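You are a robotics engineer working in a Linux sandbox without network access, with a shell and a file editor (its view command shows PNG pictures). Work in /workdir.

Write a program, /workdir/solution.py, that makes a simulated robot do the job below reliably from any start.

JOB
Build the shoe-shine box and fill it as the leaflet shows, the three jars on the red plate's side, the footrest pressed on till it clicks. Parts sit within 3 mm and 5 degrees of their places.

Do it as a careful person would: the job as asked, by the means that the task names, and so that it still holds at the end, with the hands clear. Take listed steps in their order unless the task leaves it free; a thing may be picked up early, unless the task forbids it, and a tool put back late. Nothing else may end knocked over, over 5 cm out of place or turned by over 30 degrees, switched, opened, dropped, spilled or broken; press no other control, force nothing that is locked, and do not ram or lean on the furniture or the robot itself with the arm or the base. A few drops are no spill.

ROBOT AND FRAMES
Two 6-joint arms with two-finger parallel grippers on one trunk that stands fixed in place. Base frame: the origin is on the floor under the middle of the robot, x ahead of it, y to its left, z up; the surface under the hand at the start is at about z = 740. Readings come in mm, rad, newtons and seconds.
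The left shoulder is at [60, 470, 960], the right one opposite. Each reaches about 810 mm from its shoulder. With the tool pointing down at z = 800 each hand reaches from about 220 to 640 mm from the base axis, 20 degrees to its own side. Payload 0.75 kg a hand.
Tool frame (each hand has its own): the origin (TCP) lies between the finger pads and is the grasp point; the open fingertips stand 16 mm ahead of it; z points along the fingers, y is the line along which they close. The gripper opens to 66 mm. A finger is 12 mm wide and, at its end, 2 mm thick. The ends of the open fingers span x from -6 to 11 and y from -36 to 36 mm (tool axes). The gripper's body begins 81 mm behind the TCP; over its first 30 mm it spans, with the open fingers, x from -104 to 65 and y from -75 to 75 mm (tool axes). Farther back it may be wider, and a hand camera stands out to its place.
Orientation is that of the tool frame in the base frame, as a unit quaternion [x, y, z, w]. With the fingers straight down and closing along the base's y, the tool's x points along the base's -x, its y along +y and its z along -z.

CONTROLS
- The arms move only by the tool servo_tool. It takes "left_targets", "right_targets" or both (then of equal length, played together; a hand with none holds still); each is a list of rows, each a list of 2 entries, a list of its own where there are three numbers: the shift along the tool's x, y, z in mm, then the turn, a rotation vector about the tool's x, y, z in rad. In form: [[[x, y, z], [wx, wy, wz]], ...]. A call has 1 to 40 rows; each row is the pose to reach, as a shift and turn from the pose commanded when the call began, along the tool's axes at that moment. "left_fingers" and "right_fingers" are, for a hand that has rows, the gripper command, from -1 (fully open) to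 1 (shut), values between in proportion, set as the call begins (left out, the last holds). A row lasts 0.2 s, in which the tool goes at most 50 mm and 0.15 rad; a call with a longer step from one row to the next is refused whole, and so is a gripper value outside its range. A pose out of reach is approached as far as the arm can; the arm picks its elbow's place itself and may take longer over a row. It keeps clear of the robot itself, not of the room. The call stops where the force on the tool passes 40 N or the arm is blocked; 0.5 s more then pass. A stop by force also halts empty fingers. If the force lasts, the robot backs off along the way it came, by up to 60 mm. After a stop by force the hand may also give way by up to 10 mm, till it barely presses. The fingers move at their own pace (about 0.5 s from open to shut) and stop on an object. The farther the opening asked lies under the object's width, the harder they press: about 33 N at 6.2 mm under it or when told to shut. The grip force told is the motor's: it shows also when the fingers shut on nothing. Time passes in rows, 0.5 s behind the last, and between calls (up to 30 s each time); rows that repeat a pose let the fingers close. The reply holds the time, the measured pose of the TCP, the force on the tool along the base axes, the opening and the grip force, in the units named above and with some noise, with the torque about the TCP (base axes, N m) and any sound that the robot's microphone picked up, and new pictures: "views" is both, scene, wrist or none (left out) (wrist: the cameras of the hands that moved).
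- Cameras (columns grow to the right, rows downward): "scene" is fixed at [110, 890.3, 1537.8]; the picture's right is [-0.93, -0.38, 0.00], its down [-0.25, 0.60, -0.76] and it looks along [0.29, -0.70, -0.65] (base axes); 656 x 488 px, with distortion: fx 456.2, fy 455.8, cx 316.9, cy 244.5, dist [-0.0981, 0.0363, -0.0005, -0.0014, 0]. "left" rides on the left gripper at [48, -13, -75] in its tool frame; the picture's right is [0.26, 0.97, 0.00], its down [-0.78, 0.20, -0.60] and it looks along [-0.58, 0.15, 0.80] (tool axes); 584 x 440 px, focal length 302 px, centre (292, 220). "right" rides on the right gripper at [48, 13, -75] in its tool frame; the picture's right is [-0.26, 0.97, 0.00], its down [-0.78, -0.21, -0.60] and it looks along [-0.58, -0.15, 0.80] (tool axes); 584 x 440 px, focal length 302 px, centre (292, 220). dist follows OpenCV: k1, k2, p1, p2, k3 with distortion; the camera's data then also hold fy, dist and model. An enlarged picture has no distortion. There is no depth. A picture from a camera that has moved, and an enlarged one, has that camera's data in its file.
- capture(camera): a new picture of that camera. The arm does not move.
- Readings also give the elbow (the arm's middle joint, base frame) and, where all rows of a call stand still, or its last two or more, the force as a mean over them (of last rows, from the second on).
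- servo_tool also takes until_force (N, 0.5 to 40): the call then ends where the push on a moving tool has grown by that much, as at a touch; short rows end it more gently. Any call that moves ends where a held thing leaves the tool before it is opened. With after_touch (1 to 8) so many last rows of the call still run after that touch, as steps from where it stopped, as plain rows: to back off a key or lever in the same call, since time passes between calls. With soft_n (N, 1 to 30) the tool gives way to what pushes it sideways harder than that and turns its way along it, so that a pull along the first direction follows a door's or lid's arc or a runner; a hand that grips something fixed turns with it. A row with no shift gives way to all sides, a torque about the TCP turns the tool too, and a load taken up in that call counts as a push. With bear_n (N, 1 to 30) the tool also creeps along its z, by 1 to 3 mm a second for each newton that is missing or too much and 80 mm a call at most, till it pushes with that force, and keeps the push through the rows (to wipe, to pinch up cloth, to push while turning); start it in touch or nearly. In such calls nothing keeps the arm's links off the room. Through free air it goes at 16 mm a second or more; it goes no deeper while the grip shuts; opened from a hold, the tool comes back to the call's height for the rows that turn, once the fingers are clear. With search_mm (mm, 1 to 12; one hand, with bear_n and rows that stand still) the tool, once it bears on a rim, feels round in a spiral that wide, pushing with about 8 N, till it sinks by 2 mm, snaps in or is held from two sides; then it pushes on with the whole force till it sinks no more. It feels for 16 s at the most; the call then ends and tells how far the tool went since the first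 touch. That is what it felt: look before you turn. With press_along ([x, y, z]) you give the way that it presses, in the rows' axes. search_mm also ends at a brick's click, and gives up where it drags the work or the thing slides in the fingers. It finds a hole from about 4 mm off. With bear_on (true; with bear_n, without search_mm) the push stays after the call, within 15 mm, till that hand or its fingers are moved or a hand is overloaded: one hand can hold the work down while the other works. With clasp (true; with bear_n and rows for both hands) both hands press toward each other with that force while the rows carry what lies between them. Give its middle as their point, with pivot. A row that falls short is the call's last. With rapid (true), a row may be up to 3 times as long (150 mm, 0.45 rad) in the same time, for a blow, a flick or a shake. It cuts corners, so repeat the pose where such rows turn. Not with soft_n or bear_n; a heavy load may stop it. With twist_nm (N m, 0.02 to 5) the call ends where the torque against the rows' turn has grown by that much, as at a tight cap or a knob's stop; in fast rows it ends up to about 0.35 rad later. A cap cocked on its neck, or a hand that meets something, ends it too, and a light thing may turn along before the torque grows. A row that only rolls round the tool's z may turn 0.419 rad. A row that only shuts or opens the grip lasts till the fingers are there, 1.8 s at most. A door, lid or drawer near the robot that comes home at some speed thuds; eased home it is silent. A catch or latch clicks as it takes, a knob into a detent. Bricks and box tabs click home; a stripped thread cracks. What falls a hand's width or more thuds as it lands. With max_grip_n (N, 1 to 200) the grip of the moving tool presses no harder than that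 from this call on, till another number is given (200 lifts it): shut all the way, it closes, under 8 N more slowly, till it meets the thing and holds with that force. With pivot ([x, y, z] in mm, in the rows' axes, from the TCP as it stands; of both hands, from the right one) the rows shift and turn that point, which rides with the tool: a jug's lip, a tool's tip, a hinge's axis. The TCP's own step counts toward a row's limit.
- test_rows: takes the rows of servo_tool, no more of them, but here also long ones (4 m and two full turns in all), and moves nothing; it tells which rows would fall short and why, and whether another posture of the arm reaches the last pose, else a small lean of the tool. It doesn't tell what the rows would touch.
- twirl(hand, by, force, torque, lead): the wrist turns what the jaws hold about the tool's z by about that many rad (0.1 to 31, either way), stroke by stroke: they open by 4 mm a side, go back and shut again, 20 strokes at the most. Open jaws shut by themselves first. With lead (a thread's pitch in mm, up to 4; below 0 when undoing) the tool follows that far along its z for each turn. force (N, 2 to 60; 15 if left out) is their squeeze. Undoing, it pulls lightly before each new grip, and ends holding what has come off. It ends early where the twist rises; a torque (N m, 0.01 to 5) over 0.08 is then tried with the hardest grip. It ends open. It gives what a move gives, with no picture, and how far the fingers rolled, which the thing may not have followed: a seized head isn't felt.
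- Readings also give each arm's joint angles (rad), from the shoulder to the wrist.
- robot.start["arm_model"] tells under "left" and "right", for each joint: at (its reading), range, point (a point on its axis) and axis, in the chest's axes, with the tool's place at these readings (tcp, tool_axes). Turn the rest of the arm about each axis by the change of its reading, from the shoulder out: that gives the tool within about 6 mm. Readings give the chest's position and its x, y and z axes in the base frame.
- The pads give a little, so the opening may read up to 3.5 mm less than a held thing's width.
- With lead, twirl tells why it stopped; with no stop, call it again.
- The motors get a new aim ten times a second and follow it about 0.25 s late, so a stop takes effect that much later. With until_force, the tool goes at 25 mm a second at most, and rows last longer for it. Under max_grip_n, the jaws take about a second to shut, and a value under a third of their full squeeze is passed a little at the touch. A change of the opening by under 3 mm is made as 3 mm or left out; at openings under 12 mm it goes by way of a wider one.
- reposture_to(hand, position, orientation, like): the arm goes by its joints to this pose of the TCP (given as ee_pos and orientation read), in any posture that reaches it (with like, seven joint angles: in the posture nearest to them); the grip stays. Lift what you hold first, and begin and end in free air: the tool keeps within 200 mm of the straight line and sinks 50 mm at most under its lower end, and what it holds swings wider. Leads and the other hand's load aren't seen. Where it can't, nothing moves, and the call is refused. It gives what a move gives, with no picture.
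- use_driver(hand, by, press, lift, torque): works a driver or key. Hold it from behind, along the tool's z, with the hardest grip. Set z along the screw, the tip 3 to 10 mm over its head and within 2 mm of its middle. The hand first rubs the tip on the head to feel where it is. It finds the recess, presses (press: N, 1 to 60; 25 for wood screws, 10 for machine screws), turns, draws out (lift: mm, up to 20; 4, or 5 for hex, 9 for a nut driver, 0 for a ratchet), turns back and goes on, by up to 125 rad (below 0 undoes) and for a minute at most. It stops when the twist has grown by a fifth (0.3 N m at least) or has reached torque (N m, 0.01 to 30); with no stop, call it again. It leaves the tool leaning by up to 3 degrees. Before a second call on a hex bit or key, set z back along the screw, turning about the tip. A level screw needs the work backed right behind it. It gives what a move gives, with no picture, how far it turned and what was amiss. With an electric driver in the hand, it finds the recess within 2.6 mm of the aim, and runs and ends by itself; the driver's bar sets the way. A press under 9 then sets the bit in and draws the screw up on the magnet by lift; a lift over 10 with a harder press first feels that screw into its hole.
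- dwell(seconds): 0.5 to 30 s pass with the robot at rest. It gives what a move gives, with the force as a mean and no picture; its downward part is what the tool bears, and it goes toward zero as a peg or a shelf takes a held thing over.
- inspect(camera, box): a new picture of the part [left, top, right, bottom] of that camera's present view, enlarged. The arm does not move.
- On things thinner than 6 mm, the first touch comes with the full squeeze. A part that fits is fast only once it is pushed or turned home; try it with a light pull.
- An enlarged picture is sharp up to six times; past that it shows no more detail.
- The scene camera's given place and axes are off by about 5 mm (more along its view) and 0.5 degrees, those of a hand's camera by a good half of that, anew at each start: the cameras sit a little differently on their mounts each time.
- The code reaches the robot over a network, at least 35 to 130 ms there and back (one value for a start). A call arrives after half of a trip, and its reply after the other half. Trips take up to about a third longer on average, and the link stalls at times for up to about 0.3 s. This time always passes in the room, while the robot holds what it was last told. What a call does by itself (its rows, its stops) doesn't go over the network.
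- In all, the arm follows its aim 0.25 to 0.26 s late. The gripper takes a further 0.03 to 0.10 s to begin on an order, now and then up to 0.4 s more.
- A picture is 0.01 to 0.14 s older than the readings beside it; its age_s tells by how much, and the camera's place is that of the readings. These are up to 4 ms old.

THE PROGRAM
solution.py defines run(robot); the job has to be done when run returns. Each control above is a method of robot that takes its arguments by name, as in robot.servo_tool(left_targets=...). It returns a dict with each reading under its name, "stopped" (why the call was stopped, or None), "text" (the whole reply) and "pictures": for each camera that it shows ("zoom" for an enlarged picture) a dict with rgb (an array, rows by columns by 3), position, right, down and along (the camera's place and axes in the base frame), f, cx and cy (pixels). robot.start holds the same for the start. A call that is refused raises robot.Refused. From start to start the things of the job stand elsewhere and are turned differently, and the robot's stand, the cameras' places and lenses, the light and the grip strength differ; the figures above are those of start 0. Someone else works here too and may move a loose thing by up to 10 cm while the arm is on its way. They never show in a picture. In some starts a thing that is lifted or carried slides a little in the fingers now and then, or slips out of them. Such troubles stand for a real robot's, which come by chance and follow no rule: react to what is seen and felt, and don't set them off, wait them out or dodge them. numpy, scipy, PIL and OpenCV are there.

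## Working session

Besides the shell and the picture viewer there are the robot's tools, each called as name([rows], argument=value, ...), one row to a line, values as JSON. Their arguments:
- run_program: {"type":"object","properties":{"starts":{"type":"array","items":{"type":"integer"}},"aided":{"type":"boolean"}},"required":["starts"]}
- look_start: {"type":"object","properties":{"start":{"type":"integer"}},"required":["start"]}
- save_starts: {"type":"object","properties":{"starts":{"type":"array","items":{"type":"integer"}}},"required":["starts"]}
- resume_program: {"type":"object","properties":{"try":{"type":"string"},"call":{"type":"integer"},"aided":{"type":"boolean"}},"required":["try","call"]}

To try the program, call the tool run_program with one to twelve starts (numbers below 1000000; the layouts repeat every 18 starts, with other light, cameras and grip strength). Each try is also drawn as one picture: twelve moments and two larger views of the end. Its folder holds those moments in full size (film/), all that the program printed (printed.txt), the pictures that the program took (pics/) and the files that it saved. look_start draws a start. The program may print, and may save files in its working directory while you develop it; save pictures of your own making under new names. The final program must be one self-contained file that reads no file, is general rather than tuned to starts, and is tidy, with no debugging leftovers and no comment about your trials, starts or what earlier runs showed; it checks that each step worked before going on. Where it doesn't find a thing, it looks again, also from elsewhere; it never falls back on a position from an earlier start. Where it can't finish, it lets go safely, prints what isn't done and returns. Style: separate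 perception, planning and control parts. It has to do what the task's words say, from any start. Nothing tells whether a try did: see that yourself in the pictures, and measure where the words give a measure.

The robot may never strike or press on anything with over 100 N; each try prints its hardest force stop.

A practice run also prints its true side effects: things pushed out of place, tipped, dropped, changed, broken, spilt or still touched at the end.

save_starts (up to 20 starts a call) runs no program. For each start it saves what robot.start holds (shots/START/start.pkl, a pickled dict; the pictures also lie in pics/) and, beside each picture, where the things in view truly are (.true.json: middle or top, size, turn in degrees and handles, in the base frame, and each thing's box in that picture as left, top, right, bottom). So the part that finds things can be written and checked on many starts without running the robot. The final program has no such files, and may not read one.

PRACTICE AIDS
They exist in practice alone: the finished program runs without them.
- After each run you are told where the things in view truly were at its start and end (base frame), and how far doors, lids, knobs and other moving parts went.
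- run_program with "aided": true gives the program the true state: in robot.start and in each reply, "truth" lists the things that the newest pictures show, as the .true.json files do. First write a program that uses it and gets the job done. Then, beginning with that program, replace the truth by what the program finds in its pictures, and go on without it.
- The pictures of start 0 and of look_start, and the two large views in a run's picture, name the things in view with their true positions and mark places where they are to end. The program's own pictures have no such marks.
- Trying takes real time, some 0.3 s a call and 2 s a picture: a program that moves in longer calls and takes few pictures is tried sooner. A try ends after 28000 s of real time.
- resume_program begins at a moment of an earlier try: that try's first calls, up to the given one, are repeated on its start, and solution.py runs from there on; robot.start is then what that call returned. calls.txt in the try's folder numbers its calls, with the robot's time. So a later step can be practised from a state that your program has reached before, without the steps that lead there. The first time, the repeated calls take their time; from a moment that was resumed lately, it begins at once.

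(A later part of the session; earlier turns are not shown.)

```bash
cd /workdir && cat src/g_*.py src/h_*.py
```

```text
# ======================================================================================
# Planning: where things belong, and how they can be held
# ======================================================================================

FITS = {
    POST: (None, 7.0, 12.0, (0.3, 0.3, 0.35, 1.6, 1.6, 1.5)),
    LONG_PANEL: (POST, 114.0, WALL, (0.5, 0.4, 0.3, 1.0, 0.15, 0.2)),
    SHORT_PANEL: (POST, 67.0, WALL, (0.5, 0.4, 0.3, 1.0, 0.25, 0.3)),
    DIVIDER: (LONG_PANEL, 74.5, WALL, (0.5, 0.5, 0.3, 1.0, 0.2, 0.4)),
    HANDLE: (SHORT_PANEL, 121.5, WALL, (0.5, 0.4, 0.3, 0.8, 0.15, 0.2)),
    RAIL: (POST, POST_Y, 12.0, (1.5, 1.5, 0.4, 0.7, 0.3, 1.0)),
    FOOTREST: (HANDLE, 28.0, 9.0, (0.8, 1.8, 1.5, 1.5, 1.0, 1.0)),
}
STANDS = (None, 20.0, WALL, (4.0, 4.0, 0.2, 0.15, 0.15, 0.1))
TOLERANCE, ANGLE_TOLERANCE = 3.0, 5.0


class Goal:
    """A place in the box, in the floor's frame.

    A part meets its mates at two mouths, `span` either way along its x, and goes into them by
    `rise` mm. Then it is free to move within its `play`. A round thing has to stand within `limit` mm.
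    """

    def __init__(self, kind, x, y, z, yaw=0):
        self.kind, self.T, self.body = kind, upright(x, y, z, yaw * RAD), None
        self.limit = TOLERANCE - 1.3
        self.mate, self.span, self.rise, play = FITS.get(kind, STANDS)
        self.play = leeway(*play)
        self.ends = vec((-self.span, 0, kind.shape.low[2]), (self.span, 0, kind.shape.low[2]))
        self.mouths = self.ends + self.rise * UP


def leaflet_steps():
    """The leaflet's steps in their order; within a step the order is free."""
    corners = ((-1, -1), (1, -1), (1, 1), (-1, 1))
    return [
        [Goal(POST, sx * POST_X, sy * POST_Y, 0, 90 * k) for k, (sx, sy) in enumerate(corners)],
        [Goal(LONG_PANEL, 0, s * POST_Y, 0, 90 + 90 * s) for s in (-1, 1)],
        [Goal(SHORT_PANEL, s * POST_X, 0, 0, 90 * s) for s in (-1, 1)],
        [Goal(DIVIDER, s * DIVIDER_X, 0, 0, 90) for s in (-1, 1)],
        [Goal(HANDLE, 0, 0, 0)],
        [Goal(RAIL, s * POST_X, 0, 46, 90) for s in (-1, 1)],
        [Goal(kind, s * ITEM_X, -ITEM_Y, 0) for s, kind in ((0, BROWN_JAR), (-1, BLACK_JAR), (1, WHITE_JAR))],
        [Goal(kind, s * ITEM_X, ITEM_Y, 0) for s, kind in ((0, BRUSH), (-1, BOTTLE), (1, CAN))],
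        [Goal(FOOTREST, 0, 0, 126)],
    ]


class Box:
    """The box, as far as it is built."""

    def __init__(self, scene):
        self.scene, self.steps = scene, leaflet_steps()
        self.goals = [goal for step in self.steps for goal in step]

    def open_goals(self):
        """The empty goals of the first step that is not done."""
        steps = ([goal for goal in step if goal.body is None] for step in self.steps)
        return next((goals for goals in steps if goals), [])

    def loose(self, kind):
        return [body for body in self.scene.all(kind) if body.seat is None]

    def open_places(self, kind):
        """The poses in the box at which a missing thing of some kind may well be."""
        empty = [goal for goal in self.goals if goal.body is None]
        if kind.round:
            return [self.place(goal) @ shift(x, y) for goal in empty if goal.kind.round
                    for x, y in ((0, 0), (-10, -7), (-10, 7), (10, -7), (10, 7))]
        return [self.place(goal) for goal in empty if goal.kind is kind]

    def mates(self, goal):
        """The filled goals whose parts take a goal's two ends; none if that is the floor."""
        filled = [g for g in self.goals if g.kind is goal.mate and g.body is not None]
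        return [min(filled, key=lambda g: g.kind.shape.distance(apply(inverse(g.T), [mouth])))
                for mouth in apply(goal.T, goal.mouths) if filled]

    def lean(self, goal):
        """How far each of a goal's mouths is from its place, in its axes, as the mates really stand."""
        off = np.zeros((2, 3))
        for k, mate in enumerate(self.mates(goal)):
            off[k] = apply(inverse(goal.T) @ mate.body.T @ inverse(mate.T) @ goal.T, goal.mouths[k]) - goal.mouths[k]
        return off

    def place(self, goal):
        return self.scene.floor.world() @ goal.T

    def misfit(self, goal, body):
        """How far each end of a body is from its place, in the goal's axes."""
        return apply(inverse(self.place(goal)) @ body.world(), goal.ends) - goal.ends

    def error(self, goal, body):
        """How far a body is from its place, in mm at its middle and in degrees."""
        T = inverse(self.place(goal)) @ body.world()
        angle = tilt_of(T) if goal.kind.round else min(norm(rot_log(T[:3, :3] @ rot_z(goal.kind.same)), 1))
        off = apply(T, body.shape.middle) - body.shape.middle
        return norm(off * (1, 1, 0.4 if goal.kind.round else 1)), angle / RAD

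    def sits(self, goal, body):
        """Whether a body is at its place. One that fits into others cannot be as far off as it may seem."""
        distance, angle = self.error(goal, body)
        if goal.kind is FOOTREST:
            return distance < 2 * TOLERANCE and angle < 2 * ANGLE_TOLERANCE
        if goal.kind.round:
            return distance < goal.limit and angle < ANGLE_TOLERANCE
        return distance < TOLERANCE + 0.5 and angle < ANGLE_TOLERANCE + 1 and self.misfit(goal, body)[:, 2].max() < 2.5

    def displaced(self, goal):
        """Whether the part at a goal has clearly left its place."""
        if goal.kind is RAIL:
            return self.misfit(goal, goal.body)[:, 2].max() > 4.5
        covered = self.goals[-1].body is not None
        return goal.kind.round and self.error(goal, goal.body)[0] > goal.limit + 0.5 + 1.3 * covered

    def fill(self, goal, body):
        """Notes that a body sits at a goal, and so within the play that it has there."""
        belief, yaw = self.scene.belief, yaw_of(inverse(self.place(goal)) @ body.world())
        belief.attach(body, self.scene.floor)
        belief.turn(body, pose(rot_z(-yaw if goal.kind.round else wrap(yaw, np.pi) - yaw)))
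        if goal.kind.round:
            self.scene.stand(body)
        else:
            belief.loosen(body, wobble(body, 0.5))
            belief.update(body, self.scene.floor, goal.T, np.linalg.inv(0.4 * goal.play))
        goal.body, body.seat, body.play = body, goal.T, goal.play

    def release(self, body):
        """Notes that a body sits at no goal."""
        self.scene.belief.attach(body, None)
        for goal in self.goals:
            if goal.body is body:
                goal.body = body.seat = None

    def make_do(self, goals):
        """Gives some goals the job's whole tolerance; tells whether that has filled one."""
        for goal in goals:
            goal.limit = TOLERANCE
        self.take_stock()
        return any(goal.body for goal in goals)

    def take_stock(self):
        """Empties the goals whose parts are gone or off, and fills those at which a loose part sits."""
        for goal in self.goals:
            if goal.body not in self.scene.things:
                goal.body = None
            elif self.displaced(goal):
                self.release(goal.body)
            for body in self.loose(goal.kind):
                if goal.body is None and body.parent is None and self.sits(goal, body):
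                    self.fill(goal, body)


class Grasp:
    """A tool pose in a thing's frame, the thing's width there, and how unwelcome that hold is."""

    def __init__(self, T, width, cost=0.0):
        self.T, self.width, self.cost = T, width, cost
        self.opening = min(FULL_GAP, width + 13)


def pinches(point, closing, width, cost=0.0, ahead=0.0, count=24):
    """The grasps that close along an axis on a point, which lies `ahead` of the TCP."""
    y = unit(closing)
    z = unit(np.cross(y, np.cross(-UP, y))) if abs(y[2]) < 0.9 else vec(0, 1, 0)
    square_on = pose(np.c_[np.cross(y, z), y, z], point)
    return [Grasp(square_on @ pose(rot_y(pitch) @ rot_z(roll)) @ pose(p=-FINGER_TIP * ahead / 16), width, cost + ahead / 12)
            for pitch in np.arange(count) * 2 * np.pi / count for roll in HALVES]


def board_pinches(places, thickness, z=33):
    grasps = []
    for x in places:
        grasps += pinches((x, 0, z), (0, 1, 0), thickness, (x / 55) ** 2, count=48 if abs(x) > 90 else 24)
        grasps += pinches((x, 0, WALL / 2), UP, WALL, 3 + (x / 55) ** 2, 17 - thickness / 2)
    return grasps


def round_pinches(*levels):
    return [grasp for z, width, cost, ahead in levels
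            for grasp in pinches((0, 0, z), (0, 1, 0), width, cost, ahead, 48 if ahead > 12 else 24)]


def all_pinches(kind):
    if kind is POST:
        by_pin = [grasp for k, closing in enumerate(rot_z(np.arange(16) * np.pi / 16)[:, 0])
                  for grasp in pinches((0, 0, 54), closing, 9, 2.5, 12.5, 48)
                  if grasp.T[2, 2] < -0.3 and (grasp.T[2, 0] > 0.7 or (k % 2 == 0 and grasp.T[2, 0] > -0.3))]
        holds = (24, 0, 0), (36, 0.3, 0), (12, 1, 0), (23, 0.5, 8), (39, 0.5, 12)
        return by_pin + [grasp for closing in np.eye(3)[:2] for z, cost, ahead in holds
                         for grasp in pinches((0, 0, z), closing, 28, cost, ahead)]
    if kind is LONG_PANEL:
        return board_pinches((0, -22, 22, -58, 58, -75, 75, -92, 92, -106, 106), 10)
    if kind is SHORT_PANEL:
        return board_pinches((-18, 18, -33, 33, -48, 48), 10)
    if kind is DIVIDER:
        return board_pinches((20, 36, 52), 6)
    if kind is HANDLE:
        return [grasp for x, z, cost in ((0, 120, 0), (22, 118, 0.2), (45, 114, 0.7), (62, 105, 1.3), (62, 60, 2), (0, 30, 2))
                for grasp in pinches((x, 0, z), (0, 1, 0), 10, cost)] + board_pinches((105,), 10)
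    if kind is RAIL:
        holds = ((0, 1, 0), 28, 0, 13), ((0, 1, 0), 28, 0, 14.5), (UP, 12, 3, 12)
        return [grasp for x in (0, 25, 50) for closing, width, cost, ahead in holds
                for grasp in pinches((x, 0, 6), closing, width, cost + (x / 55) ** 2, ahead)]
    if kind is FOOTREST:
        return [grasp for x, width in ((0, 53), (-30, 51), (30, 55)) for ahead in (2, 8)
                for grasp in pinches((x, 0, 17), (0, 1, 0), width, (x / 25) ** 2, ahead)]
    if kind is BOTTLE:
        return round_pinches((93, 23.6, 0, 0), (94, 23.6, 0, 13), (55, 43.6, 0.5, 0), (30, 43.6, 1, 0))
    if kind is CAN:
        return round_pinches((85, 42, 0, 0), (91, 42, 0, 13), (60, 43.6, 0.3, 0), (35, 43.6, 1, 0))
    if kind is BRUSH:
        return round_pinches((67, 29.6, 0, 6), (67, 29.6, 0, 13), (70, 29.6, 1.5, 16), (42, 18, 1, 6), (24, 45, 2, 8))
    return round_pinches((45, 47, 0, 0), (54, 47, 0.3, 0), (55, 47, 0, 13), (22, 45, 1, 0))


@functools.cache
def grasps_of(kind):
    """The grasps of a kind that leave room for the hand; its `same` turns give the others."""
    grasps = all_pinches(kind)
    poses, space = np.array([g.T for g in grasps]), Space([Body(kind)], ())
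    opened, shut = (space.hand(poses, np.array([getattr(g, size) for g in grasps])) for size in ("opening", "width"))
    return list(itertools.compress(grasps, (opened > 1.5) & (shut > -1.4)))


# ======================================================================================
# Planning: room, routes and viewpoints
# ======================================================================================

FIXTURES = [Body(Kind(name, Shape().block(box).done(), "black")) for name, box in (
    ("table", (150, 1000, -900, 900, 600, TABLE_Z)), ("platform", (-200, 179, -800, 800, 600, 837)),
    ("left shoulder", (-20, 135, 395, 545, 600, 1000)), ("right shoulder", (-20, 135, -545, -395, 600, 1000)))]
BACK_OFF = 45.0


@functools.cache
def skin_of(shape, spacing):
    return shape.skin(spacing)


class Space:
    """Tells how far, up to FAR mm, a hand, an arm or a thing is from some obstacles."""

    FAR = 28.0

    def __init__(self, obstacles, fixtures=FIXTURES):
        self.obstacles = [(inverse(body.world()), body.shape) for body in (*obstacles, *fixtures)]

    def shape(self, poses, shape, spacing):
        points = skin_of(shape, spacing)
        room = np.full(len(poses), self.FAR)
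        for back, obstacle in self.obstacles:
            local = back @ poses
            half = (obstacle.high - obstacle.low) / 2 + self.FAR
            reach = np.abs(local[:, :3, :3]) @ (shape.high - shape.middle)
            middles = local[:, :3, :3] @ shape.middle + local[:, :3, 3]
            near = np.flatnonzero((np.abs(middles - obstacle.middle) < half + reach).all(1))
            for some in np.array_split(near, len(near) // 100 + 1) if len(near) else ():
                cloud = apply(local[some], points)
                inside = (np.abs(cloud - obstacle.middle) < half).all(2)
                if inside.any():
                    distances = np.full(inside.shape, self.FAR)
                    distances[inside] = obstacle.distance(cloud[inside])
                    room[some] = np.minimum(room[some], distances.min(1))
        return room

    def hand(self, poses, gap):
        fingers = [self.shape(poses @ shift(y=sign * gap / 2), shape, 6) for sign, shape in FINGER_SHAPES.items()]
        return np.min(fingers + [self.shape(poses, PALM_SHAPE, 12) - 2], axis=0)

    def arm(self, arm, postures):
        """The room of an arm in these postures, with its fingers and its load as they are."""
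        poses = arm.tool.true_pose(postures)
        forearm = joint_frames(arm.side, postures + arm.tool.offsets(postures))[2]
        room = np.minimum(self.hand(poses, arm.gap), self.shape(forearm, FOREARM_SHAPE, 24) - 6)
        if arm.held is not None:
            room = np.minimum(room, self.shape(poses @ arm.held.T, arm.held.shape, 8))
        return room


class Planner:
    """Plans the arms' ways.

    Its `whim` is how much chance adds to a grasp's cost, so that a second try differs, and its
    `daring` by how many mm it lets the hand come nearer to other things than it would like.
    """

    def __init__(self, rig, scene):
        self.rig, self.scene = rig, scene
        self.rng, self.whim, self.daring = np.random.default_rng(0), 0.0, 0.0

    def standing(self, but=None):
        """The things that are in neither hand."""
        return [b for b in self.scene.things if b is not but and all(b is not arm.held for arm in self.rig.arms)]

    def space(self, arm, others):
        """All that an arm can run into, with the other arm's bodies taken to be `others`."""
        return Space([b for b in self.scene.things if b is not arm.held] + self.scene.rack + list(others))

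    def route(self, arm, goal, margin=14.0):
        """Postures that lead from the present one to `goal` with room to spare, or None."""
        space, ends = self.space(arm, self.rig.other(arm).bodies), np.array([arm.q, goal])
        end_room = space.arm(arm, ends)
        raised = arm.tool.readings_for(shift(z=vec(25, 60, 110, 170))[:, None] @ arm.tool.true_pose(ends)).reshape(-1, 6)
        drawn = arm.tool.readings_for(arm.tool.true_pose(ends) @ shift(z=vec(-30, -80))[:, None]).reshape(-1, 6)
        share = self.rng.uniform(-0.1, 1.1, (70, 1))
        others = ends[0] + share * (ends[1] - ends[0]) + self.rng.normal(size=(70, 6)) * 0.22 - vec(0, 0.35, 0, 0, 0, 0)
        nodes = np.r_[raised, drawn, others]
        nodes = nodes[joint_room(nodes) > 0]
        nodes = np.r_[ends, nodes[space.arm(arm, nodes) > margin]] if len(nodes) else ends
        lengths = norm((nodes[:, None] - nodes) * vec(450, 450, 350, 180, 220, 120), 2) + 10
        checked = set()
        for _ in range(250):
            before = dijkstra(lengths, indices=1, return_predecessors=True)[1]
            if before[0] < 0:
                break
            path = [0]
            while path[-1] != 1:
                path.append(before[path[-1]])
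            for i, j in zip(path, path[1:]):
                if (i, j) not in checked:
                    way = np.linspace(0, lengths[i, j], int(lengths[i, j] / 14) + 3)
                    needed = np.full(len(way), margin)
                    for node, gone in ((i, way), (j, way[::-1])):
                        if node < 2:
                            needed = np.minimum(needed, end_room[node] - 1.5 + 0.1 * gone)
                    if (space.arm(arm, np.linspace(nodes[i], nodes[j], len(way))) < needed).any():
                        lengths[i, j] = lengths[j, i] = 0
                        break
                    checked.add((i, j))
            else:
                return nodes[path[1:]]
        return None

    def free_places(self, body, also=()):
        """Some poses on the table where a thing can wait, clear of the other things and of those in `also`.

        Those nearest to a shoulder come first.
        """
        grid = np.mgrid[280:640:15, -570:571:15].reshape(2, -1).T
        reach = np.min([norm(grid - shoulder[:2], 1) for shoulder in SHOULDER.values()], axis=0)
        poses = shift(*grid[reach.argsort()].T) @ resting(body.kind, body.world()[:3, :3], TABLE_Z)
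        poses = poses[self.scene.on_table(apply(poses, body.shape.spots)).all(1)]
        poses = poses[norm(poses[:, :2, 3] - body.world()[:2, 3], 1) > 80]
        room = Space([*self.standing(body), *self.scene.rack, *also], ()).shape(poses, body.shape, 10)
        chosen = []
        for T in poses[np.argsort(-room.round(), kind="stable")[:(room > 14).sum()]]:
            if len(chosen) < 12 and all(norm(T[:3, 3] - other[:3, 3]) > 40 for other in chosen):
                chosen.append(T)
        return chosen

    def hook(self, arm):
        """The tool's pose in the floor's frame with its fingertips in the hole nearest to its shoulder."""
        floor = self.scene.floor.world()
        holes = apply(floor, [(x, y, -6) for x in (-POST_X, POST_X) for y in (-POST_Y, POST_Y)])
        hole = holes[norm(holes - SHOULDER[arm.side], 1).argmin()]
        poses = pose(tool_turn(QUARTERS[:, None] + yaw_of(floor), vec(0, 10) * RAD).reshape(-1, 3, 3), hole) @ pose(p=-FINGER_TIP)
        ease = np.minimum(joint_room(arm.tool.readings_for(poses)), 0.3) - 2 * (1 + poses[:, 2, 2])
        inward = np.sign((floor[:3, 3] - hole) @ floor[:3, 0]) * floor[:3, 0]
        bulk = ((apply(poses, np.vstack(PALM_SHAPE.corners)) - hole) @ inward).max(1)
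        ease -= 0.25 * ramp(bulk, 95, 115)
        return inverse(floor) @ poses[ease.argmax()]

    def presser(self, point):
        """The arm that can best bear down on a point with its fingertips, and its tool's pose there."""
        turns = tool_turn(np.arange(24)[:, None] * np.pi / 12, vec(0, -10, 10) * RAD).reshape(-1, 3, 3)
        poses, options = pose(turns, point) @ pose(p=-FINGER_TIP), []
        for arm in self.rig.arms:
            postures = arm.tool.readings_for(poses)
            ease = 5 * np.minimum(joint_room(postures), 0.2) + np.minimum(postures[:, 2], 1.3) - 30 * (1 + poses[:, 2, 2])
            ease += 0.15 * self.whim * self.rng.normal() - 10 * (joint_room(postures) < 0.03)
            options.append((ease.max(), arm, poses[ease.argmax()]))
        return max(options, key=lambda option: option[0])[1:]

    def views(self, arm, target, distances, aside=()):
        """Free postures in which an arm's camera looks at a point, and their views."""
        other = self.rig.other(arm)
        turns = tool_turn(np.arange(24)[:, None] * np.pi / 12, vec(-25, -10, 5, 20, 35, 50) * RAD).reshape(-1, 3, 3)
        rays = unit(vec((0, -0.3, 1), (-0.4, -0.45, 1), (0.4, -0.45, 1), (0, 0.05, 1)))
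        targets = apply(arm.camera.T, (vec(*distances)[:, None, None] * rays).reshape(-1, 3))
        postures = arm.tool.readings_for((pose(turns, target)[:, None] @ pose(p=-targets)).reshape(-1, 4, 4))
        postures = self.rng.permutation(postures[joint_room(postures) > 0.08])[:500]
        postures = postures[arm.tool.true_pose(postures)[:, 2, 3] > TABLE_Z + 55]
        postures = postures[self.space(arm, aside).arm(arm, postures) > 20][:150]
        views = []
        for T in arm.tool.true_pose(postures):
            own = [Body(b.kind, T @ b.T) for b in (*arm.fingers.values(), arm.held) if b is not None]
            views.append(View(Frame(T @ arm.camera.T), own + list(aside[:len(other.bodies)])))
        return postures, views

    def overviews(self, arm, place, count=4):
        """Some postures, high up, from which an arm's camera sees the table round a place."""
        ground = np.r_[place[:2], TABLE_Z + 22]
        postures, views = self.views(arm, ground, (280, 340, 400))
        points = ground + np.c_[self.rng.normal(size=(80, 2)) * 65, np.zeros(80)]
        sights = [view.shows(points, self.scene.things) / view.project(ground)[1] for view in views]
        eyes = np.reshape([view.camera.T[:3, 3] for view in views], (-1, 3))
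        usable = arm.tool.true_pose(postures)[:, 2, 3] > TABLE_Z + 180
        chosen, wanted = [], np.ones(len(points))
        while usable.any() and len(chosen) < count:
            best = np.argmax(np.where(usable, np.array(sights) @ wanted, -1))
            chosen.append(postures[best])
            wanted[sights[best] > 0] *= 0.4
            usable &= norm(eyes - eyes[best], 1) > 90
        return chosen


class Lookout:
    """Postures for the free hand, each the one from which its camera would add most to what is
    known of how the held thing lies against its `mates`, one at each of the `points`."""

    def __init__(self, planner, holder, mates, points, last):
        self.belief, self.arm, self.swivel = planner.rig.belief, planner.rig.other(holder), swivel(holder.held)
        self.subjects = list(dict.fromkeys([planner.scene.floor, *mates, holder.held]))
        things, self.middle = planner.scene.things, points.mean(0)
        swept = [Body(b.kind, T @ b.T) for T in (last, last @ shift(z=-BACK_OFF)) for b in holder.bodies[:3]]
        postures, views = planner.views(self.arm, self.middle, (130, 175, 240, 330), holder.bodies + swept)
        near = np.vstack([points + (0, 0, z) for z in (2, 20)])
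        blockers = [b for b in things if b not in self.subjects[1:]]
        sight = [view.shows(near, blockers).mean() / view.project(self.middle)[1] ** 0.3 for view in views]
        self.options = [(postures[k], views[k].camera.T[:3, 3], self._information(views[k], things))
                        for k in np.argsort(sight)[::-1][:50]]
        weights = vec(0.55 if holder.held.kind in BOARDS else 1, 1, 0.45)[:, None]
        axes = (last @ holder.held.T)[:3, :3]
        self.tests = np.vstack([weights * self._motion(pose(axes, point), {holder.held: 1, mate: -1})[:3]
                                for mate, point in zip(mates, points)])

    def _motion(self, T, signs):
        """A sum of the subjects' motions at the pose T, by the errors of the subjects and the camera."""
        blocks = [signs.get(b, 0) * adjoint(inverse(T) @ b.world()) for b in self.subjects]
        return np.hstack(blocks + [signs.get(None, 0) * adjoint(inverse(T) @ pose(p=self.middle))])

    def _information(self, view, things):
        motions = [self._motion(b.world(), {b: 1, None: -1}) for b in self.subjects]
        return sum(J.T @ Edges(view, b, things, b).promise() @ J for J, b in zip(motions, self.subjects))

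    def __iter__(self):
        while self.options:
            J = np.vstack([self.belief.jacobian(b, self.subjects[0]) for b in self.subjects])
            P = np.pad(J @ self.belief.P @ J.T, (0, 6))
            P[-12:-6, -12:-6] += self.swivel
            P[-6:, -6:] = leeway(0.5, 0.5, 0.5, 0.12, 0.12, 0.12)

            def doubt(option):
                after = np.linalg.solve(np.eye(len(P)) + P @ option[2], P)
                return np.trace(self.tests @ after @ self.tests.T) * (1 + 0.03 * norm(option[0] - self.arm.q))

            posture, eye, _ = min(self.options, key=doubt)
            self.options = [option for option in self.options if norm(option[1] - eye) > 60]
            yield posture
```

```bash
cd /workdir && cat src/i_*.py
```

```text
# ======================================================================================
# Planning: by which hands and grasps a thing gets to its goal
# ======================================================================================

REGRASP_COST, HANDOVER_COST = 4.0, 12.0
MEETING_PLACES = ((380, 0, 960), (380, 0, 1030))
STAGE_RISE = 45.0
AHEAD, AT_HAND, AT_LAST, PICKING = (0.08, 1.5), (0.03, 0.0), (0.0, -1.5), (0.0, 1.5)


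def stop_costs(arm, places, grasps, rise, space, margins=AHEAD):
    """For each place and grasp, what it costs to take or leave a thing there: going along the
    fingers with the hand open, and straight up or down by `rise` with it shut. The `margins` are
    the least room that the joints (at the place) and the hand have to keep."""
    reserve, least = margins
    poses = (places[..., None, :, :] @ np.array([g.T for g in grasps]))
    widths, openings = (np.broadcast_to([getattr(g, size) for g in grasps], poses.shape[:-2])
                        for size in ("width", "opening"))
    stations = [(poses, openings), (poses @ shift(z=-BACK_OFF), openings), (shift(z=rise + 10) @ poses, widths),
                (poses @ shift(z=-BACK_OFF / 2), openings), (shift(z=rise / 2) @ poses, widths)]
    ease, room = np.where(poses[..., 2, 2] < -0.25, 1.0, -1.0), np.full(widths.shape, Space.FAR)
    for (T, _), slack in zip(stations, (-reserve, 0.0, 0.0)):
        live = ease > 0
        ease[live] = np.minimum(ease[live], joint_room(arm.tool.readings_for(T[live])) + slack)
    for T, gap in stations:
        live = (ease > 0) & (room > least)
        room[live] = np.minimum(room[live], space.hand(T[live], gap[live]))
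    costs = 2 * ramp(ease, 0.27, 0) ** 2 + 2 * ramp(ease, 0.05, 0) + 2 * ramp(room, 7, 1.5) ** 2
    costs += 2.5 * (1 + poses[..., 2, 2])
    return np.where((ease > 0) & (room > least), costs, np.inf)


def cover_cost(kind, place, space):
    """Nothing, or no end of cost if something stands in the way straight over a thing's place."""
    return np.inf if space.shape(shift(z=vec(52, 64)) @ place, kind.shape, 5).min() < -1.5 else 0.0


def picking_costs(arm, body, grasps, space, daring=0.0):
    """For each of a thing's like turns and each grasp, what it costs to lift it from where it rests."""
    places, margins = body.world() @ pose(rot_z(body.kind.same)), vec(*PICKING) - (0, daring)
    return stop_costs(arm, places, grasps, 30, space, margins) + cover_cost(body.kind, body.world(), space)


def placing_costs(arm, floor, goal, grasps, space, margins=AHEAD):
    """For each grasp, what it costs to put a thing in at its goal, and how it is turned there.

    A round thing may be set down a little tilted, as it rights itself.
    """
    tilts = vec(0, -3.5, 3.5, -7, 7) * RAD if goal.kind.round else vec(0)
    turns = shift(z=23 * np.abs(tilts)) @ pose(rot_z(goal.kind.same))[:, None] @ pose(rot_x(tilts))
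    turns = turns.reshape(-1, 4, 4)
    costs = stop_costs(arm, floor @ goal.T @ turns, grasps, goal.rise, space, margins) + 0.3 * turns[:, 2, 3:] ** 2
    costs += cover_cost(goal.kind, floor @ goal.T, space)
    return costs.min(0) + [g.cost for g in grasps], turns[costs.argmin(0)]


def goal_costs(arms, floor, goals, some):
    """What it would cost to fill some of the goals, each in its turn, with the floor at that pose."""
    built, costs = [Body(FLOOR, floor)], {}
    for goal in goals:
        if goal in some:
            costs[goal] = min(placing_costs(arm, floor, goal, grasps_of(goal.kind), Space(built))[0].min() for arm in arms)
        built.append(Body(goal.kind, floor @ goal.T))
    return costs


def floor_draws(scene):
    """Ways to draw the floor nearer, the least trouble first: that trouble, the offset and the things in the way."""
    draws = []
    for length, bearing in itertools.product((25, 40, 55, 70), vec(0, -30, 30, -60, 60) * RAD):
        offset = -length * vec(np.cos(bearing), np.sin(bearing))
        there = shift(*offset) @ scene.floor.world()[None]
        near = [body for body in scene.things if body is not scene.floor
                and Space([body], ()).shape(there, FLOOR.shape, 8)[0] < (27 if body.kind in (RAIL, *BOARDS) else 12)]
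        if all(body.kind in NEEDED and body.kind not in BOARDS for body in near):
            draws.append((length / 40 + 0.7 * len(near), offset, near))
    return sorted(draws, key=lambda draw: draw[0])


def places_before(planner, body, offset):
    """Where a thing can wait while the floor is drawn by an offset."""
    along, floor = shift(*offset) @ body.world(), planner.scene.floor.world()
    if body.kind is RAIL and along[0, 3] > 268:
        return [along]
    return planner.free_places(body, [Body(FLOOR, shift(*offset * times) @ floor) for times in (1, 2)])


def floor_move(planner, goals):
    """How far to draw the floor so that all goals are in reach, and which things are in its way."""
    def trouble(costs):
        return sum(np.clip(cost - 2.2, 0, 10) for cost in costs.values())

    arms, floor = planner.rig.arms, planner.scene.floor.world()
    costs = goal_costs(arms, floor, goals, goals)
    hard = [goal for goal in goals if costs[goal] > 2.2]
    options = [(trouble(costs) - 2.5, vec(0, 0), [])]
    for effort, offset, near in floor_draws(planner.scene):
        if effort < min(option[0] for option in options):
            options.append((effort + trouble(goal_costs(arms, shift(*offset) @ floor, goals, hard)), offset, near))
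    for _, offset, near in sorted(options, key=lambda option: option[0]):
        if not offset.any():
            return offset, near
        movable = all(side_move(planner, body, places_before(planner, body, offset))[0] < np.inf for body in near)
        if movable and max(goal_costs(arms, shift(*offset) @ floor, goals, goals).values()) < np.inf:
            return offset, near


class Transfer:
    """The ways from anywhere to a thing's goal: direct, set down and taken anew, or handed over.

    They are worked out for the scene as it is, or as it will be `after` another transfer.
    """

    def __init__(self, planner, body, goal, after=None):
        self.planner, self.rig, self.scene, self.body, self.goal = planner, planner.rig, planner.scene, body, goal
        self.others = planner.standing(body)
        if after is not None:
            self.others.remove(after.body)
            self.others.append(Body(after.goal.kind, self.scene.floor.world() @ after.goal.T))
        self.space, self.grasps = Space(self.others), grasps_of(body.kind)
        self.turns = pose(rot_z(body.kind.same))
        share = ramp(planner.daring, 1.4, 3.0)
        self.ahead, self.at_hand = (vec(*usual) + share * (vec(*AT_LAST) - usual) for usual in (AHEAD, AT_HAND))

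    def direct(self):
        return {arm: self._placing(arm, self.grasps, self.ahead)[0] for arm in self.rig.arms}

    def _placing(self, arm, grasps, margins):
        return placing_costs(arm, self.scene.floor.world(), self.goal, grasps, self.space, margins)

    def stages(self):
        """Poses on the table or the box's floor, between the arms or by the nearer one, where the thing can be left."""
        kind, floor = self.body.kind, self.scene.floor
        attitudes = [rot_z(yaw) for yaw in np.arange(0, 2 * np.pi / len(kind.same) - 1e-6, np.pi / 6)]
        if tilt_of(self.body.world()) > 0.8 and kind is POST:
            attitudes += [rot_z(yaw) @ rot_y(np.pi / 2) @ rot_z(side) for yaw in np.arange(8) * np.pi / 4 for side in QUARTERS]
        x, y = np.mgrid[290:520:12, -160:161 + 380 * (kind in BOARDS):16].reshape(2, -1)
        between, shoulder = np.abs(y) < 161, SHOULDER["left"]
        reach = np.hypot(x - shoulder[0], np.where(between, np.abs(y), -y) + shoulder[1])
        on_floor = Space([b for b in self.others if b is not floor], ())
        on_table = Space(self.others + self.scene.rack, ())
        stages = []
        for attitude in attitudes:
            poses = shift(x, y) @ resting(kind, attitude, TABLE_Z)
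            corners = apply(poses, list(itertools.product(*zip(kind.shape.low, kind.shape.high))))
            local = apply(inverse(floor.world()), corners)[..., :2]
            over = between & ((np.abs(local) < (140, 68)).all((1, 2)) | (np.abs(local.mean(1)) < (80, 35)).all(1))
            beside = ~over & self.scene.on_table(corners).all(1)
            poses[over, 2, 3] += floor.world()[2, 3] - TABLE_Z
            room = np.zeros(len(poses))
            for some, space in ((over, on_floor), (beside, on_table)):
                room[some] = np.minimum(*(space.shape(shift(z=z) @ poses[some], kind.shape, 8) for z in (0, 35)))
            for some in np.array([over, beside & between, beside & ~between]) & (room > 7):
                if some.any():
                    stages.append(poses[some][(reach - 4 * room)[some].argmin()])
        return np.reshape(stages, (-1, 4, 4))

    def _stage_stops(self, arm, grasps, margins):
        return stop_costs(arm, self.stages[:, None] @ self.turns, grasps, STAGE_RISE, self.space, margins)

    def prospects(self):
        """What the rest of the way costs from each stage, and from each arm's each grasp."""
        holding = np.array([g.cost for g in self.grasps])
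        stops = {arm: self._stage_stops(arm, self.grasps, self.ahead).min(1) for arm in self.rig.arms}
        onward = dict(self.direct)
        for _ in range(3):
            staged = REGRASP_COST + np.min([(stops[arm] + onward[arm]).min(1) for arm in onward], axis=0)
            for arm in onward:
                by_stage = (stops[arm] + staged[:, None]).min(0, initial=np.inf) + holding
                onward[arm] = np.minimum(self.direct[arm], by_stage)
        return staged, onward

    def handover(self, giver, given):
        """How the other hand can take the thing from a grasp: cost, its grasp, the giver's pose."""
        taker, shape = self.rig.other(giver), self.body.shape
        hand = Space([Body(FINGER[sign], given.T @ shift(y=sign * gap / 2)) for sign in (-1, 1)
                      for gap in (given.width, given.opening)] + [Body(PALM, given.T)], ())
        headings = HANDED[giver.side] * vec(20, 45, 70, 95, 120) * RAD
        attitudes = tool_turn(headings[:, None], vec(10, 30, 50, 70, 90) * RAD)[:, :, None] @ rot_z(np.arange(12) * np.pi / 6)
        tools = pose(attitudes.reshape(-1, 1, 3, 3), MEETING_PLACES).reshape(-1, 4, 4)
        tools = tools @ pose(p=-apply(inverse(given.T), shape.middle))
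        ease = joint_room(giver.tool.readings_for(tools))
        usable = ease > 0.1
        usable[usable] = np.minimum(self.space.hand(tools[usable], given.width),
                                    self.space.shape(tools[usable] @ inverse(given.T), shape, 8)) > 20
        tools, ease, costs = tools[usable], ease[usable], self.prospects[1][taker]
        for k in np.argsort(costs)[:np.isfinite(costs).sum()]:
            for turn in self.turns[::1 + len(self.turns) // 12]:
                grasp = Grasp(turn @ self.grasps[k].T, self.grasps[k].width)
                way = grasp.T @ shift(z=-BACK_OFF * vec(0, 0.5, 1))
                if len(tools) and hand.hand(way, grasp.opening).min() > 10:
                    taking = (tools @ inverse(given.T))[:, None] @ way
                    both = np.minimum(ease, joint_room(taker.tool.readings_for(taking)).min(1))
                    best = both.argmax()
                    if both[best] > 0.1 and self.space.hand(taking[best], grasp.opening).min() > 20:
                        return HANDOVER_COST + costs[k], grasp, tools[best]
        return np.inf, None, None

    def pickup(self, direct_only, without=()):
        """The best way to take the thing from where it rests, if some others were gone: cost, arm and grasp."""
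        space = Space([body for body in self.others if body not in without])
        stops = {arm: picking_costs(arm, self.body, self.grasps, space, self.planner.daring) for arm in self.rig.arms}

        def options(onward):
            for arm, costs in stops.items():
                total = costs.min(0) + onward[arm] + self.planner.whim * self.planner.rng.random(len(self.grasps))
                for k in np.argsort(total)[:6]:
                    grasp = self.grasps[k]
                    yield total[k], arm, Grasp(self.turns[costs[:, k].argmin()] @ grasp.T, grasp.width)

        def cheapest(some):
            return min(some, key=lambda option: option[0])

        best = cheapest(options(self.direct))
        if direct_only:
            return best
        best = cheapest(options(self.prospects[1]))
        if best[0] == np.inf:
            holding = dict.fromkeys(stops, [g.cost for g in self.grasps])
            best = cheapest([best] + [(cost + self.handover(arm, grasp)[0], arm, grasp)
                                      for cost, arm, grasp in options(holding) if cost < np.inf])
        return best

    def best_stage(self, arm, onward=0.0):
        """Where the thing in a hand can best be left, if going on from each stage costs that much: cost, pose."""
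        costs = self._stage_stops(arm, [arm.grasp], self.at_hand)[..., 0] + np.reshape(onward, (-1, 1))
        if not np.isfinite(costs).any():
            return np.inf, None
        stage, turn = np.unravel_index(costs.argmin(), costs.shape)
        return costs.min(), self.stages[stage] @ self.turns[turn]

    def next_move(self, arm):
        """What to do with the thing in a hand: ("place", its turn at the goal), ("stage", a pose),
        ("hand over", (the other hand's grasp, this hand's pose)) or (None, None)."""
        cost, turn = (column[0] for column in self._placing(arm, [arm.grasp], self.at_hand))
        staged, stage = (np.inf, None) if cost < 2 * REGRASP_COST else self.best_stage(arm, self.prospects[0])
        if min(cost, staged) < np.inf:
            return ("place", turn) if cost <= staged else ("stage", stage)
        cost, *meeting = self.handover(arm, arm.grasp)
        return ("hand over", meeting) if cost < np.inf else (None, None)


def starts(planner, box, goals):
    """The ways to begin on one of some goals, the best first; each is an arm, a grasp and a transfer."""
    def ranked(transfers, direct_only, limit):
        options = [(*transfer.pickup(direct_only), transfer) for transfer in transfers]
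        return [option[1:] for option in sorted(options, key=lambda option: option[0]) if option[0] < limit]

    for kind in dict.fromkeys(goal.kind for goal in goals):
        transfers = {goal: [Transfer(planner, body, goal) for body in box.loose(kind)]
                     for goal in goals if goal.kind is kind}
        yield from ranked(itertools.chain(*transfers.values()), True, REGRASP_COST)
        for some in transfers.values():
            yield from ranked(some, False, np.inf)


def leaves_a_way(planner, box, goals, transfer):
    """Whether the second long panel, which the handle board hems in, can still be placed after a transfer."""
    rest = [Transfer(planner, body, goal, transfer) for goal in goals for body in box.loose(LONG_PANEL)
            if goal.kind is LONG_PANEL and goal is not transfer.goal and body is not transfer.body]
    return all(other.pickup(False)[0] < np.inf for other in rest)


def side_move(planner, body, places):
    """The best way to set a thing down at one of some places: cost, arm, grasp and place."""
    grasps, turns, space = grasps_of(body.kind), pose(rot_z(body.kind.same)), Space(planner.standing(body))
    best = np.inf, None, None, None
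    for arm in planner.rig.arms:
        picking = picking_costs(arm, body, grasps, space) + [grasp.cost for grasp in grasps]
        for rank, place in enumerate(places if np.isfinite(picking).any() else ()):
            leaving = stop_costs(arm, place @ turns, grasps, 30, space)
            costs = picking + (leaving.min(0) if body.kind.round else leaving) + 0.1 * rank
            turn, k = np.unravel_index(costs.argmin(), costs.shape)
            if costs.min() < best[0]:
                back = turns[leaving[:, k].argmin()] @ inverse(turns[turn]) if body.kind.round else np.eye(4)
                best = costs.min(), arm, Grasp(turns[turn] @ grasps[k].T, grasps[k].width), place @ back
    return best


def hindrance(planner, box, goals):
    """A thing that can be moved and is one of the fewest that keep a thing of the step from being taken."""
    transfers = [Transfer(planner, body, goal) for goal in goals for body in box.loose(goal.kind)]
    for count, transfer in itertools.product((1, 2, 3), transfers):
        near = sorted((b for b in transfer.others if b.kind in NEEDED and (b.seat is None or b.kind.round)),
                      key=lambda b: norm(b.world()[:3, 3] - transfer.body.world()[:3, 3] + (70, 0, 0)))
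        for some in itertools.combinations(near[:5], count):
            if transfer.pickup(False, some)[0] < np.inf:
                for body in some:
                    if side_move(planner, body, planner.free_places(body))[0] < np.inf:
                        return body
    return None


class Shove:
    """Finds how the shut fingertips can push a thing from behind, or draw it by its top, to where it can be taken."""

    TURNS = tool_turn(np.arange(24)[:, None] * np.pi / 12, vec(0, 20, 35, 50, 58, 65) * RAD).reshape(-1, 3, 3)

    def __init__(self, planner, body):
        self.planner, self.body, self.T = planner, body, body.world()
        self.others = planner.standing(body)
        self.points = apply(self.T, skin_of(body.shape, 4))
        self.low, self.middle = self.points[:, 2].min(), apply(self.T, body.shape.middle)

    def slides(self):
        """The shifts over the table that meet nothing, each with the room that the thing has at its end."""
        space = Space(self.others + self.planner.scene.rack, ())
        for bearing in np.arange(16) * np.pi / 8 + yaw_of(self.planner.scene.floor.world()):
            offsets = np.arange(0, 151, 10)[:, None] * vec(np.cos(bearing), np.sin(bearing), 0)
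            poses = pose(p=offsets + UP) @ self.T
            room = space.shape(poses, self.body.shape, 8)
            free = np.logical_and.accumulate(room > min(room[0], 4) - 2.5)
            free &= self.planner.scene.on_table(self.middle + offsets + vec(-8, 8)[:, None, None] * (1, 0, 0)).all(0)
            yield from ((offsets[k], room[k]) for k in (3, 6, 10, 15) if free[k])

    def touches(self, way):
        """The points, each with a cost, at which the fingertips can set a thing off along a way."""
        level = min(self.middle[2], self.low + 16)
        behind = np.r_[self.middle[:2], level] - np.arange(160, 0, -1)[:, None] * way
        clear = self.body.shape.distance(apply(inverse(self.T), behind)) > 9
        yield behind[max(clear.argmin() - 1, 0)], 0.0
        if self.points[:, 2].max() - self.low < 65:
            for share in (0, 0.55):
                spot = self.middle + share * way * ((self.points - self.middle) @ way).max()
                near = self.points[norm((self.points - spot)[:, :2], 1) < 6]
                yield np.r_[spot[:2], near[:, 2].max(initial=self.low)], 1 + share

    def strokes(self, offset):
        """The strokes that make a shift, each a cost, an arm, and its tool's poses at the start and the end."""
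        space = Space(self.others)
        for point, cost in self.touches(unit(offset)):
            first = pose(self.TURNS, point) @ pose(p=-FINGER_TIP)
            last = pose(p=offset + 6 * unit(offset)) @ first
            above = [shift(z=z) @ T for T in (first, last) for z in (15, 40)]
            room = np.min([space.hand(T, 0) for T in (first, pose(p=offset / 2) @ first, last, *above)], axis=0)
            touching = Space([self.body], ()).hand(shift(z=5 * (cost > 0)) @ first, 0) < 1.5
            for arm in self.planner.rig.arms:
                ease = joint_room(arm.tool.readings_for(np.array([first, last, above[1]]))).min(0)
                costs = cost + 2 * ramp(ease, 0.2, 0) + ramp(room, 7, 1.5) + 2 * (1 + first[:, 2, 2])
                costs[touching | (ease < 0) | (room < 1.5)] = np.inf
                yield costs.min(), arm, first[costs.argmin()], last[costs.argmin()]

    def gain(self, offset):
        """Whether the thing could be taken after a shift."""
        there, grasps = Body(self.body.kind, pose(p=offset) @ self.T), grasps_of(self.body.kind)
        return any(np.isfinite(picking_costs(arm, there, grasps, Space(self.others))).any()
                   for arm in self.planner.rig.arms)

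    def best(self):
        """The best stroke as an arm and its tool's first and last pose, or None."""
        options = []
        for offset, room in self.slides():
            cost, *stroke = min(self.strokes(offset), key=lambda option: option[0])
            reach = min(norm((self.middle + offset - shoulder)[:2]) for shoulder in SHOULDER.values())
            cost += norm(offset) / 60 - room / 14 + 4 * ramp(reach, 550, 750)
            options.append((cost + self.planner.whim * self.planner.rng.random(), offset, stroke))
        options = sorted((option for option in options if option[0] < np.inf), key=lambda option: option[0])
        return next((stroke for _, offset, stroke in options if self.gain(offset)), None)


def stray_shove(planner, box, goals):
    """A thing that could be put in at one of some goals if it could be taken, and a stroke that frees it."""
    for goal in goals:
        for body in box.loose(goal.kind):
            fits = any(np.isfinite(costs).any() for costs in Transfer(planner, body, goal).direct.values())
            if fits and (stroke := Shove(planner, body).best()):
                return body, stroke
    return None, None
```

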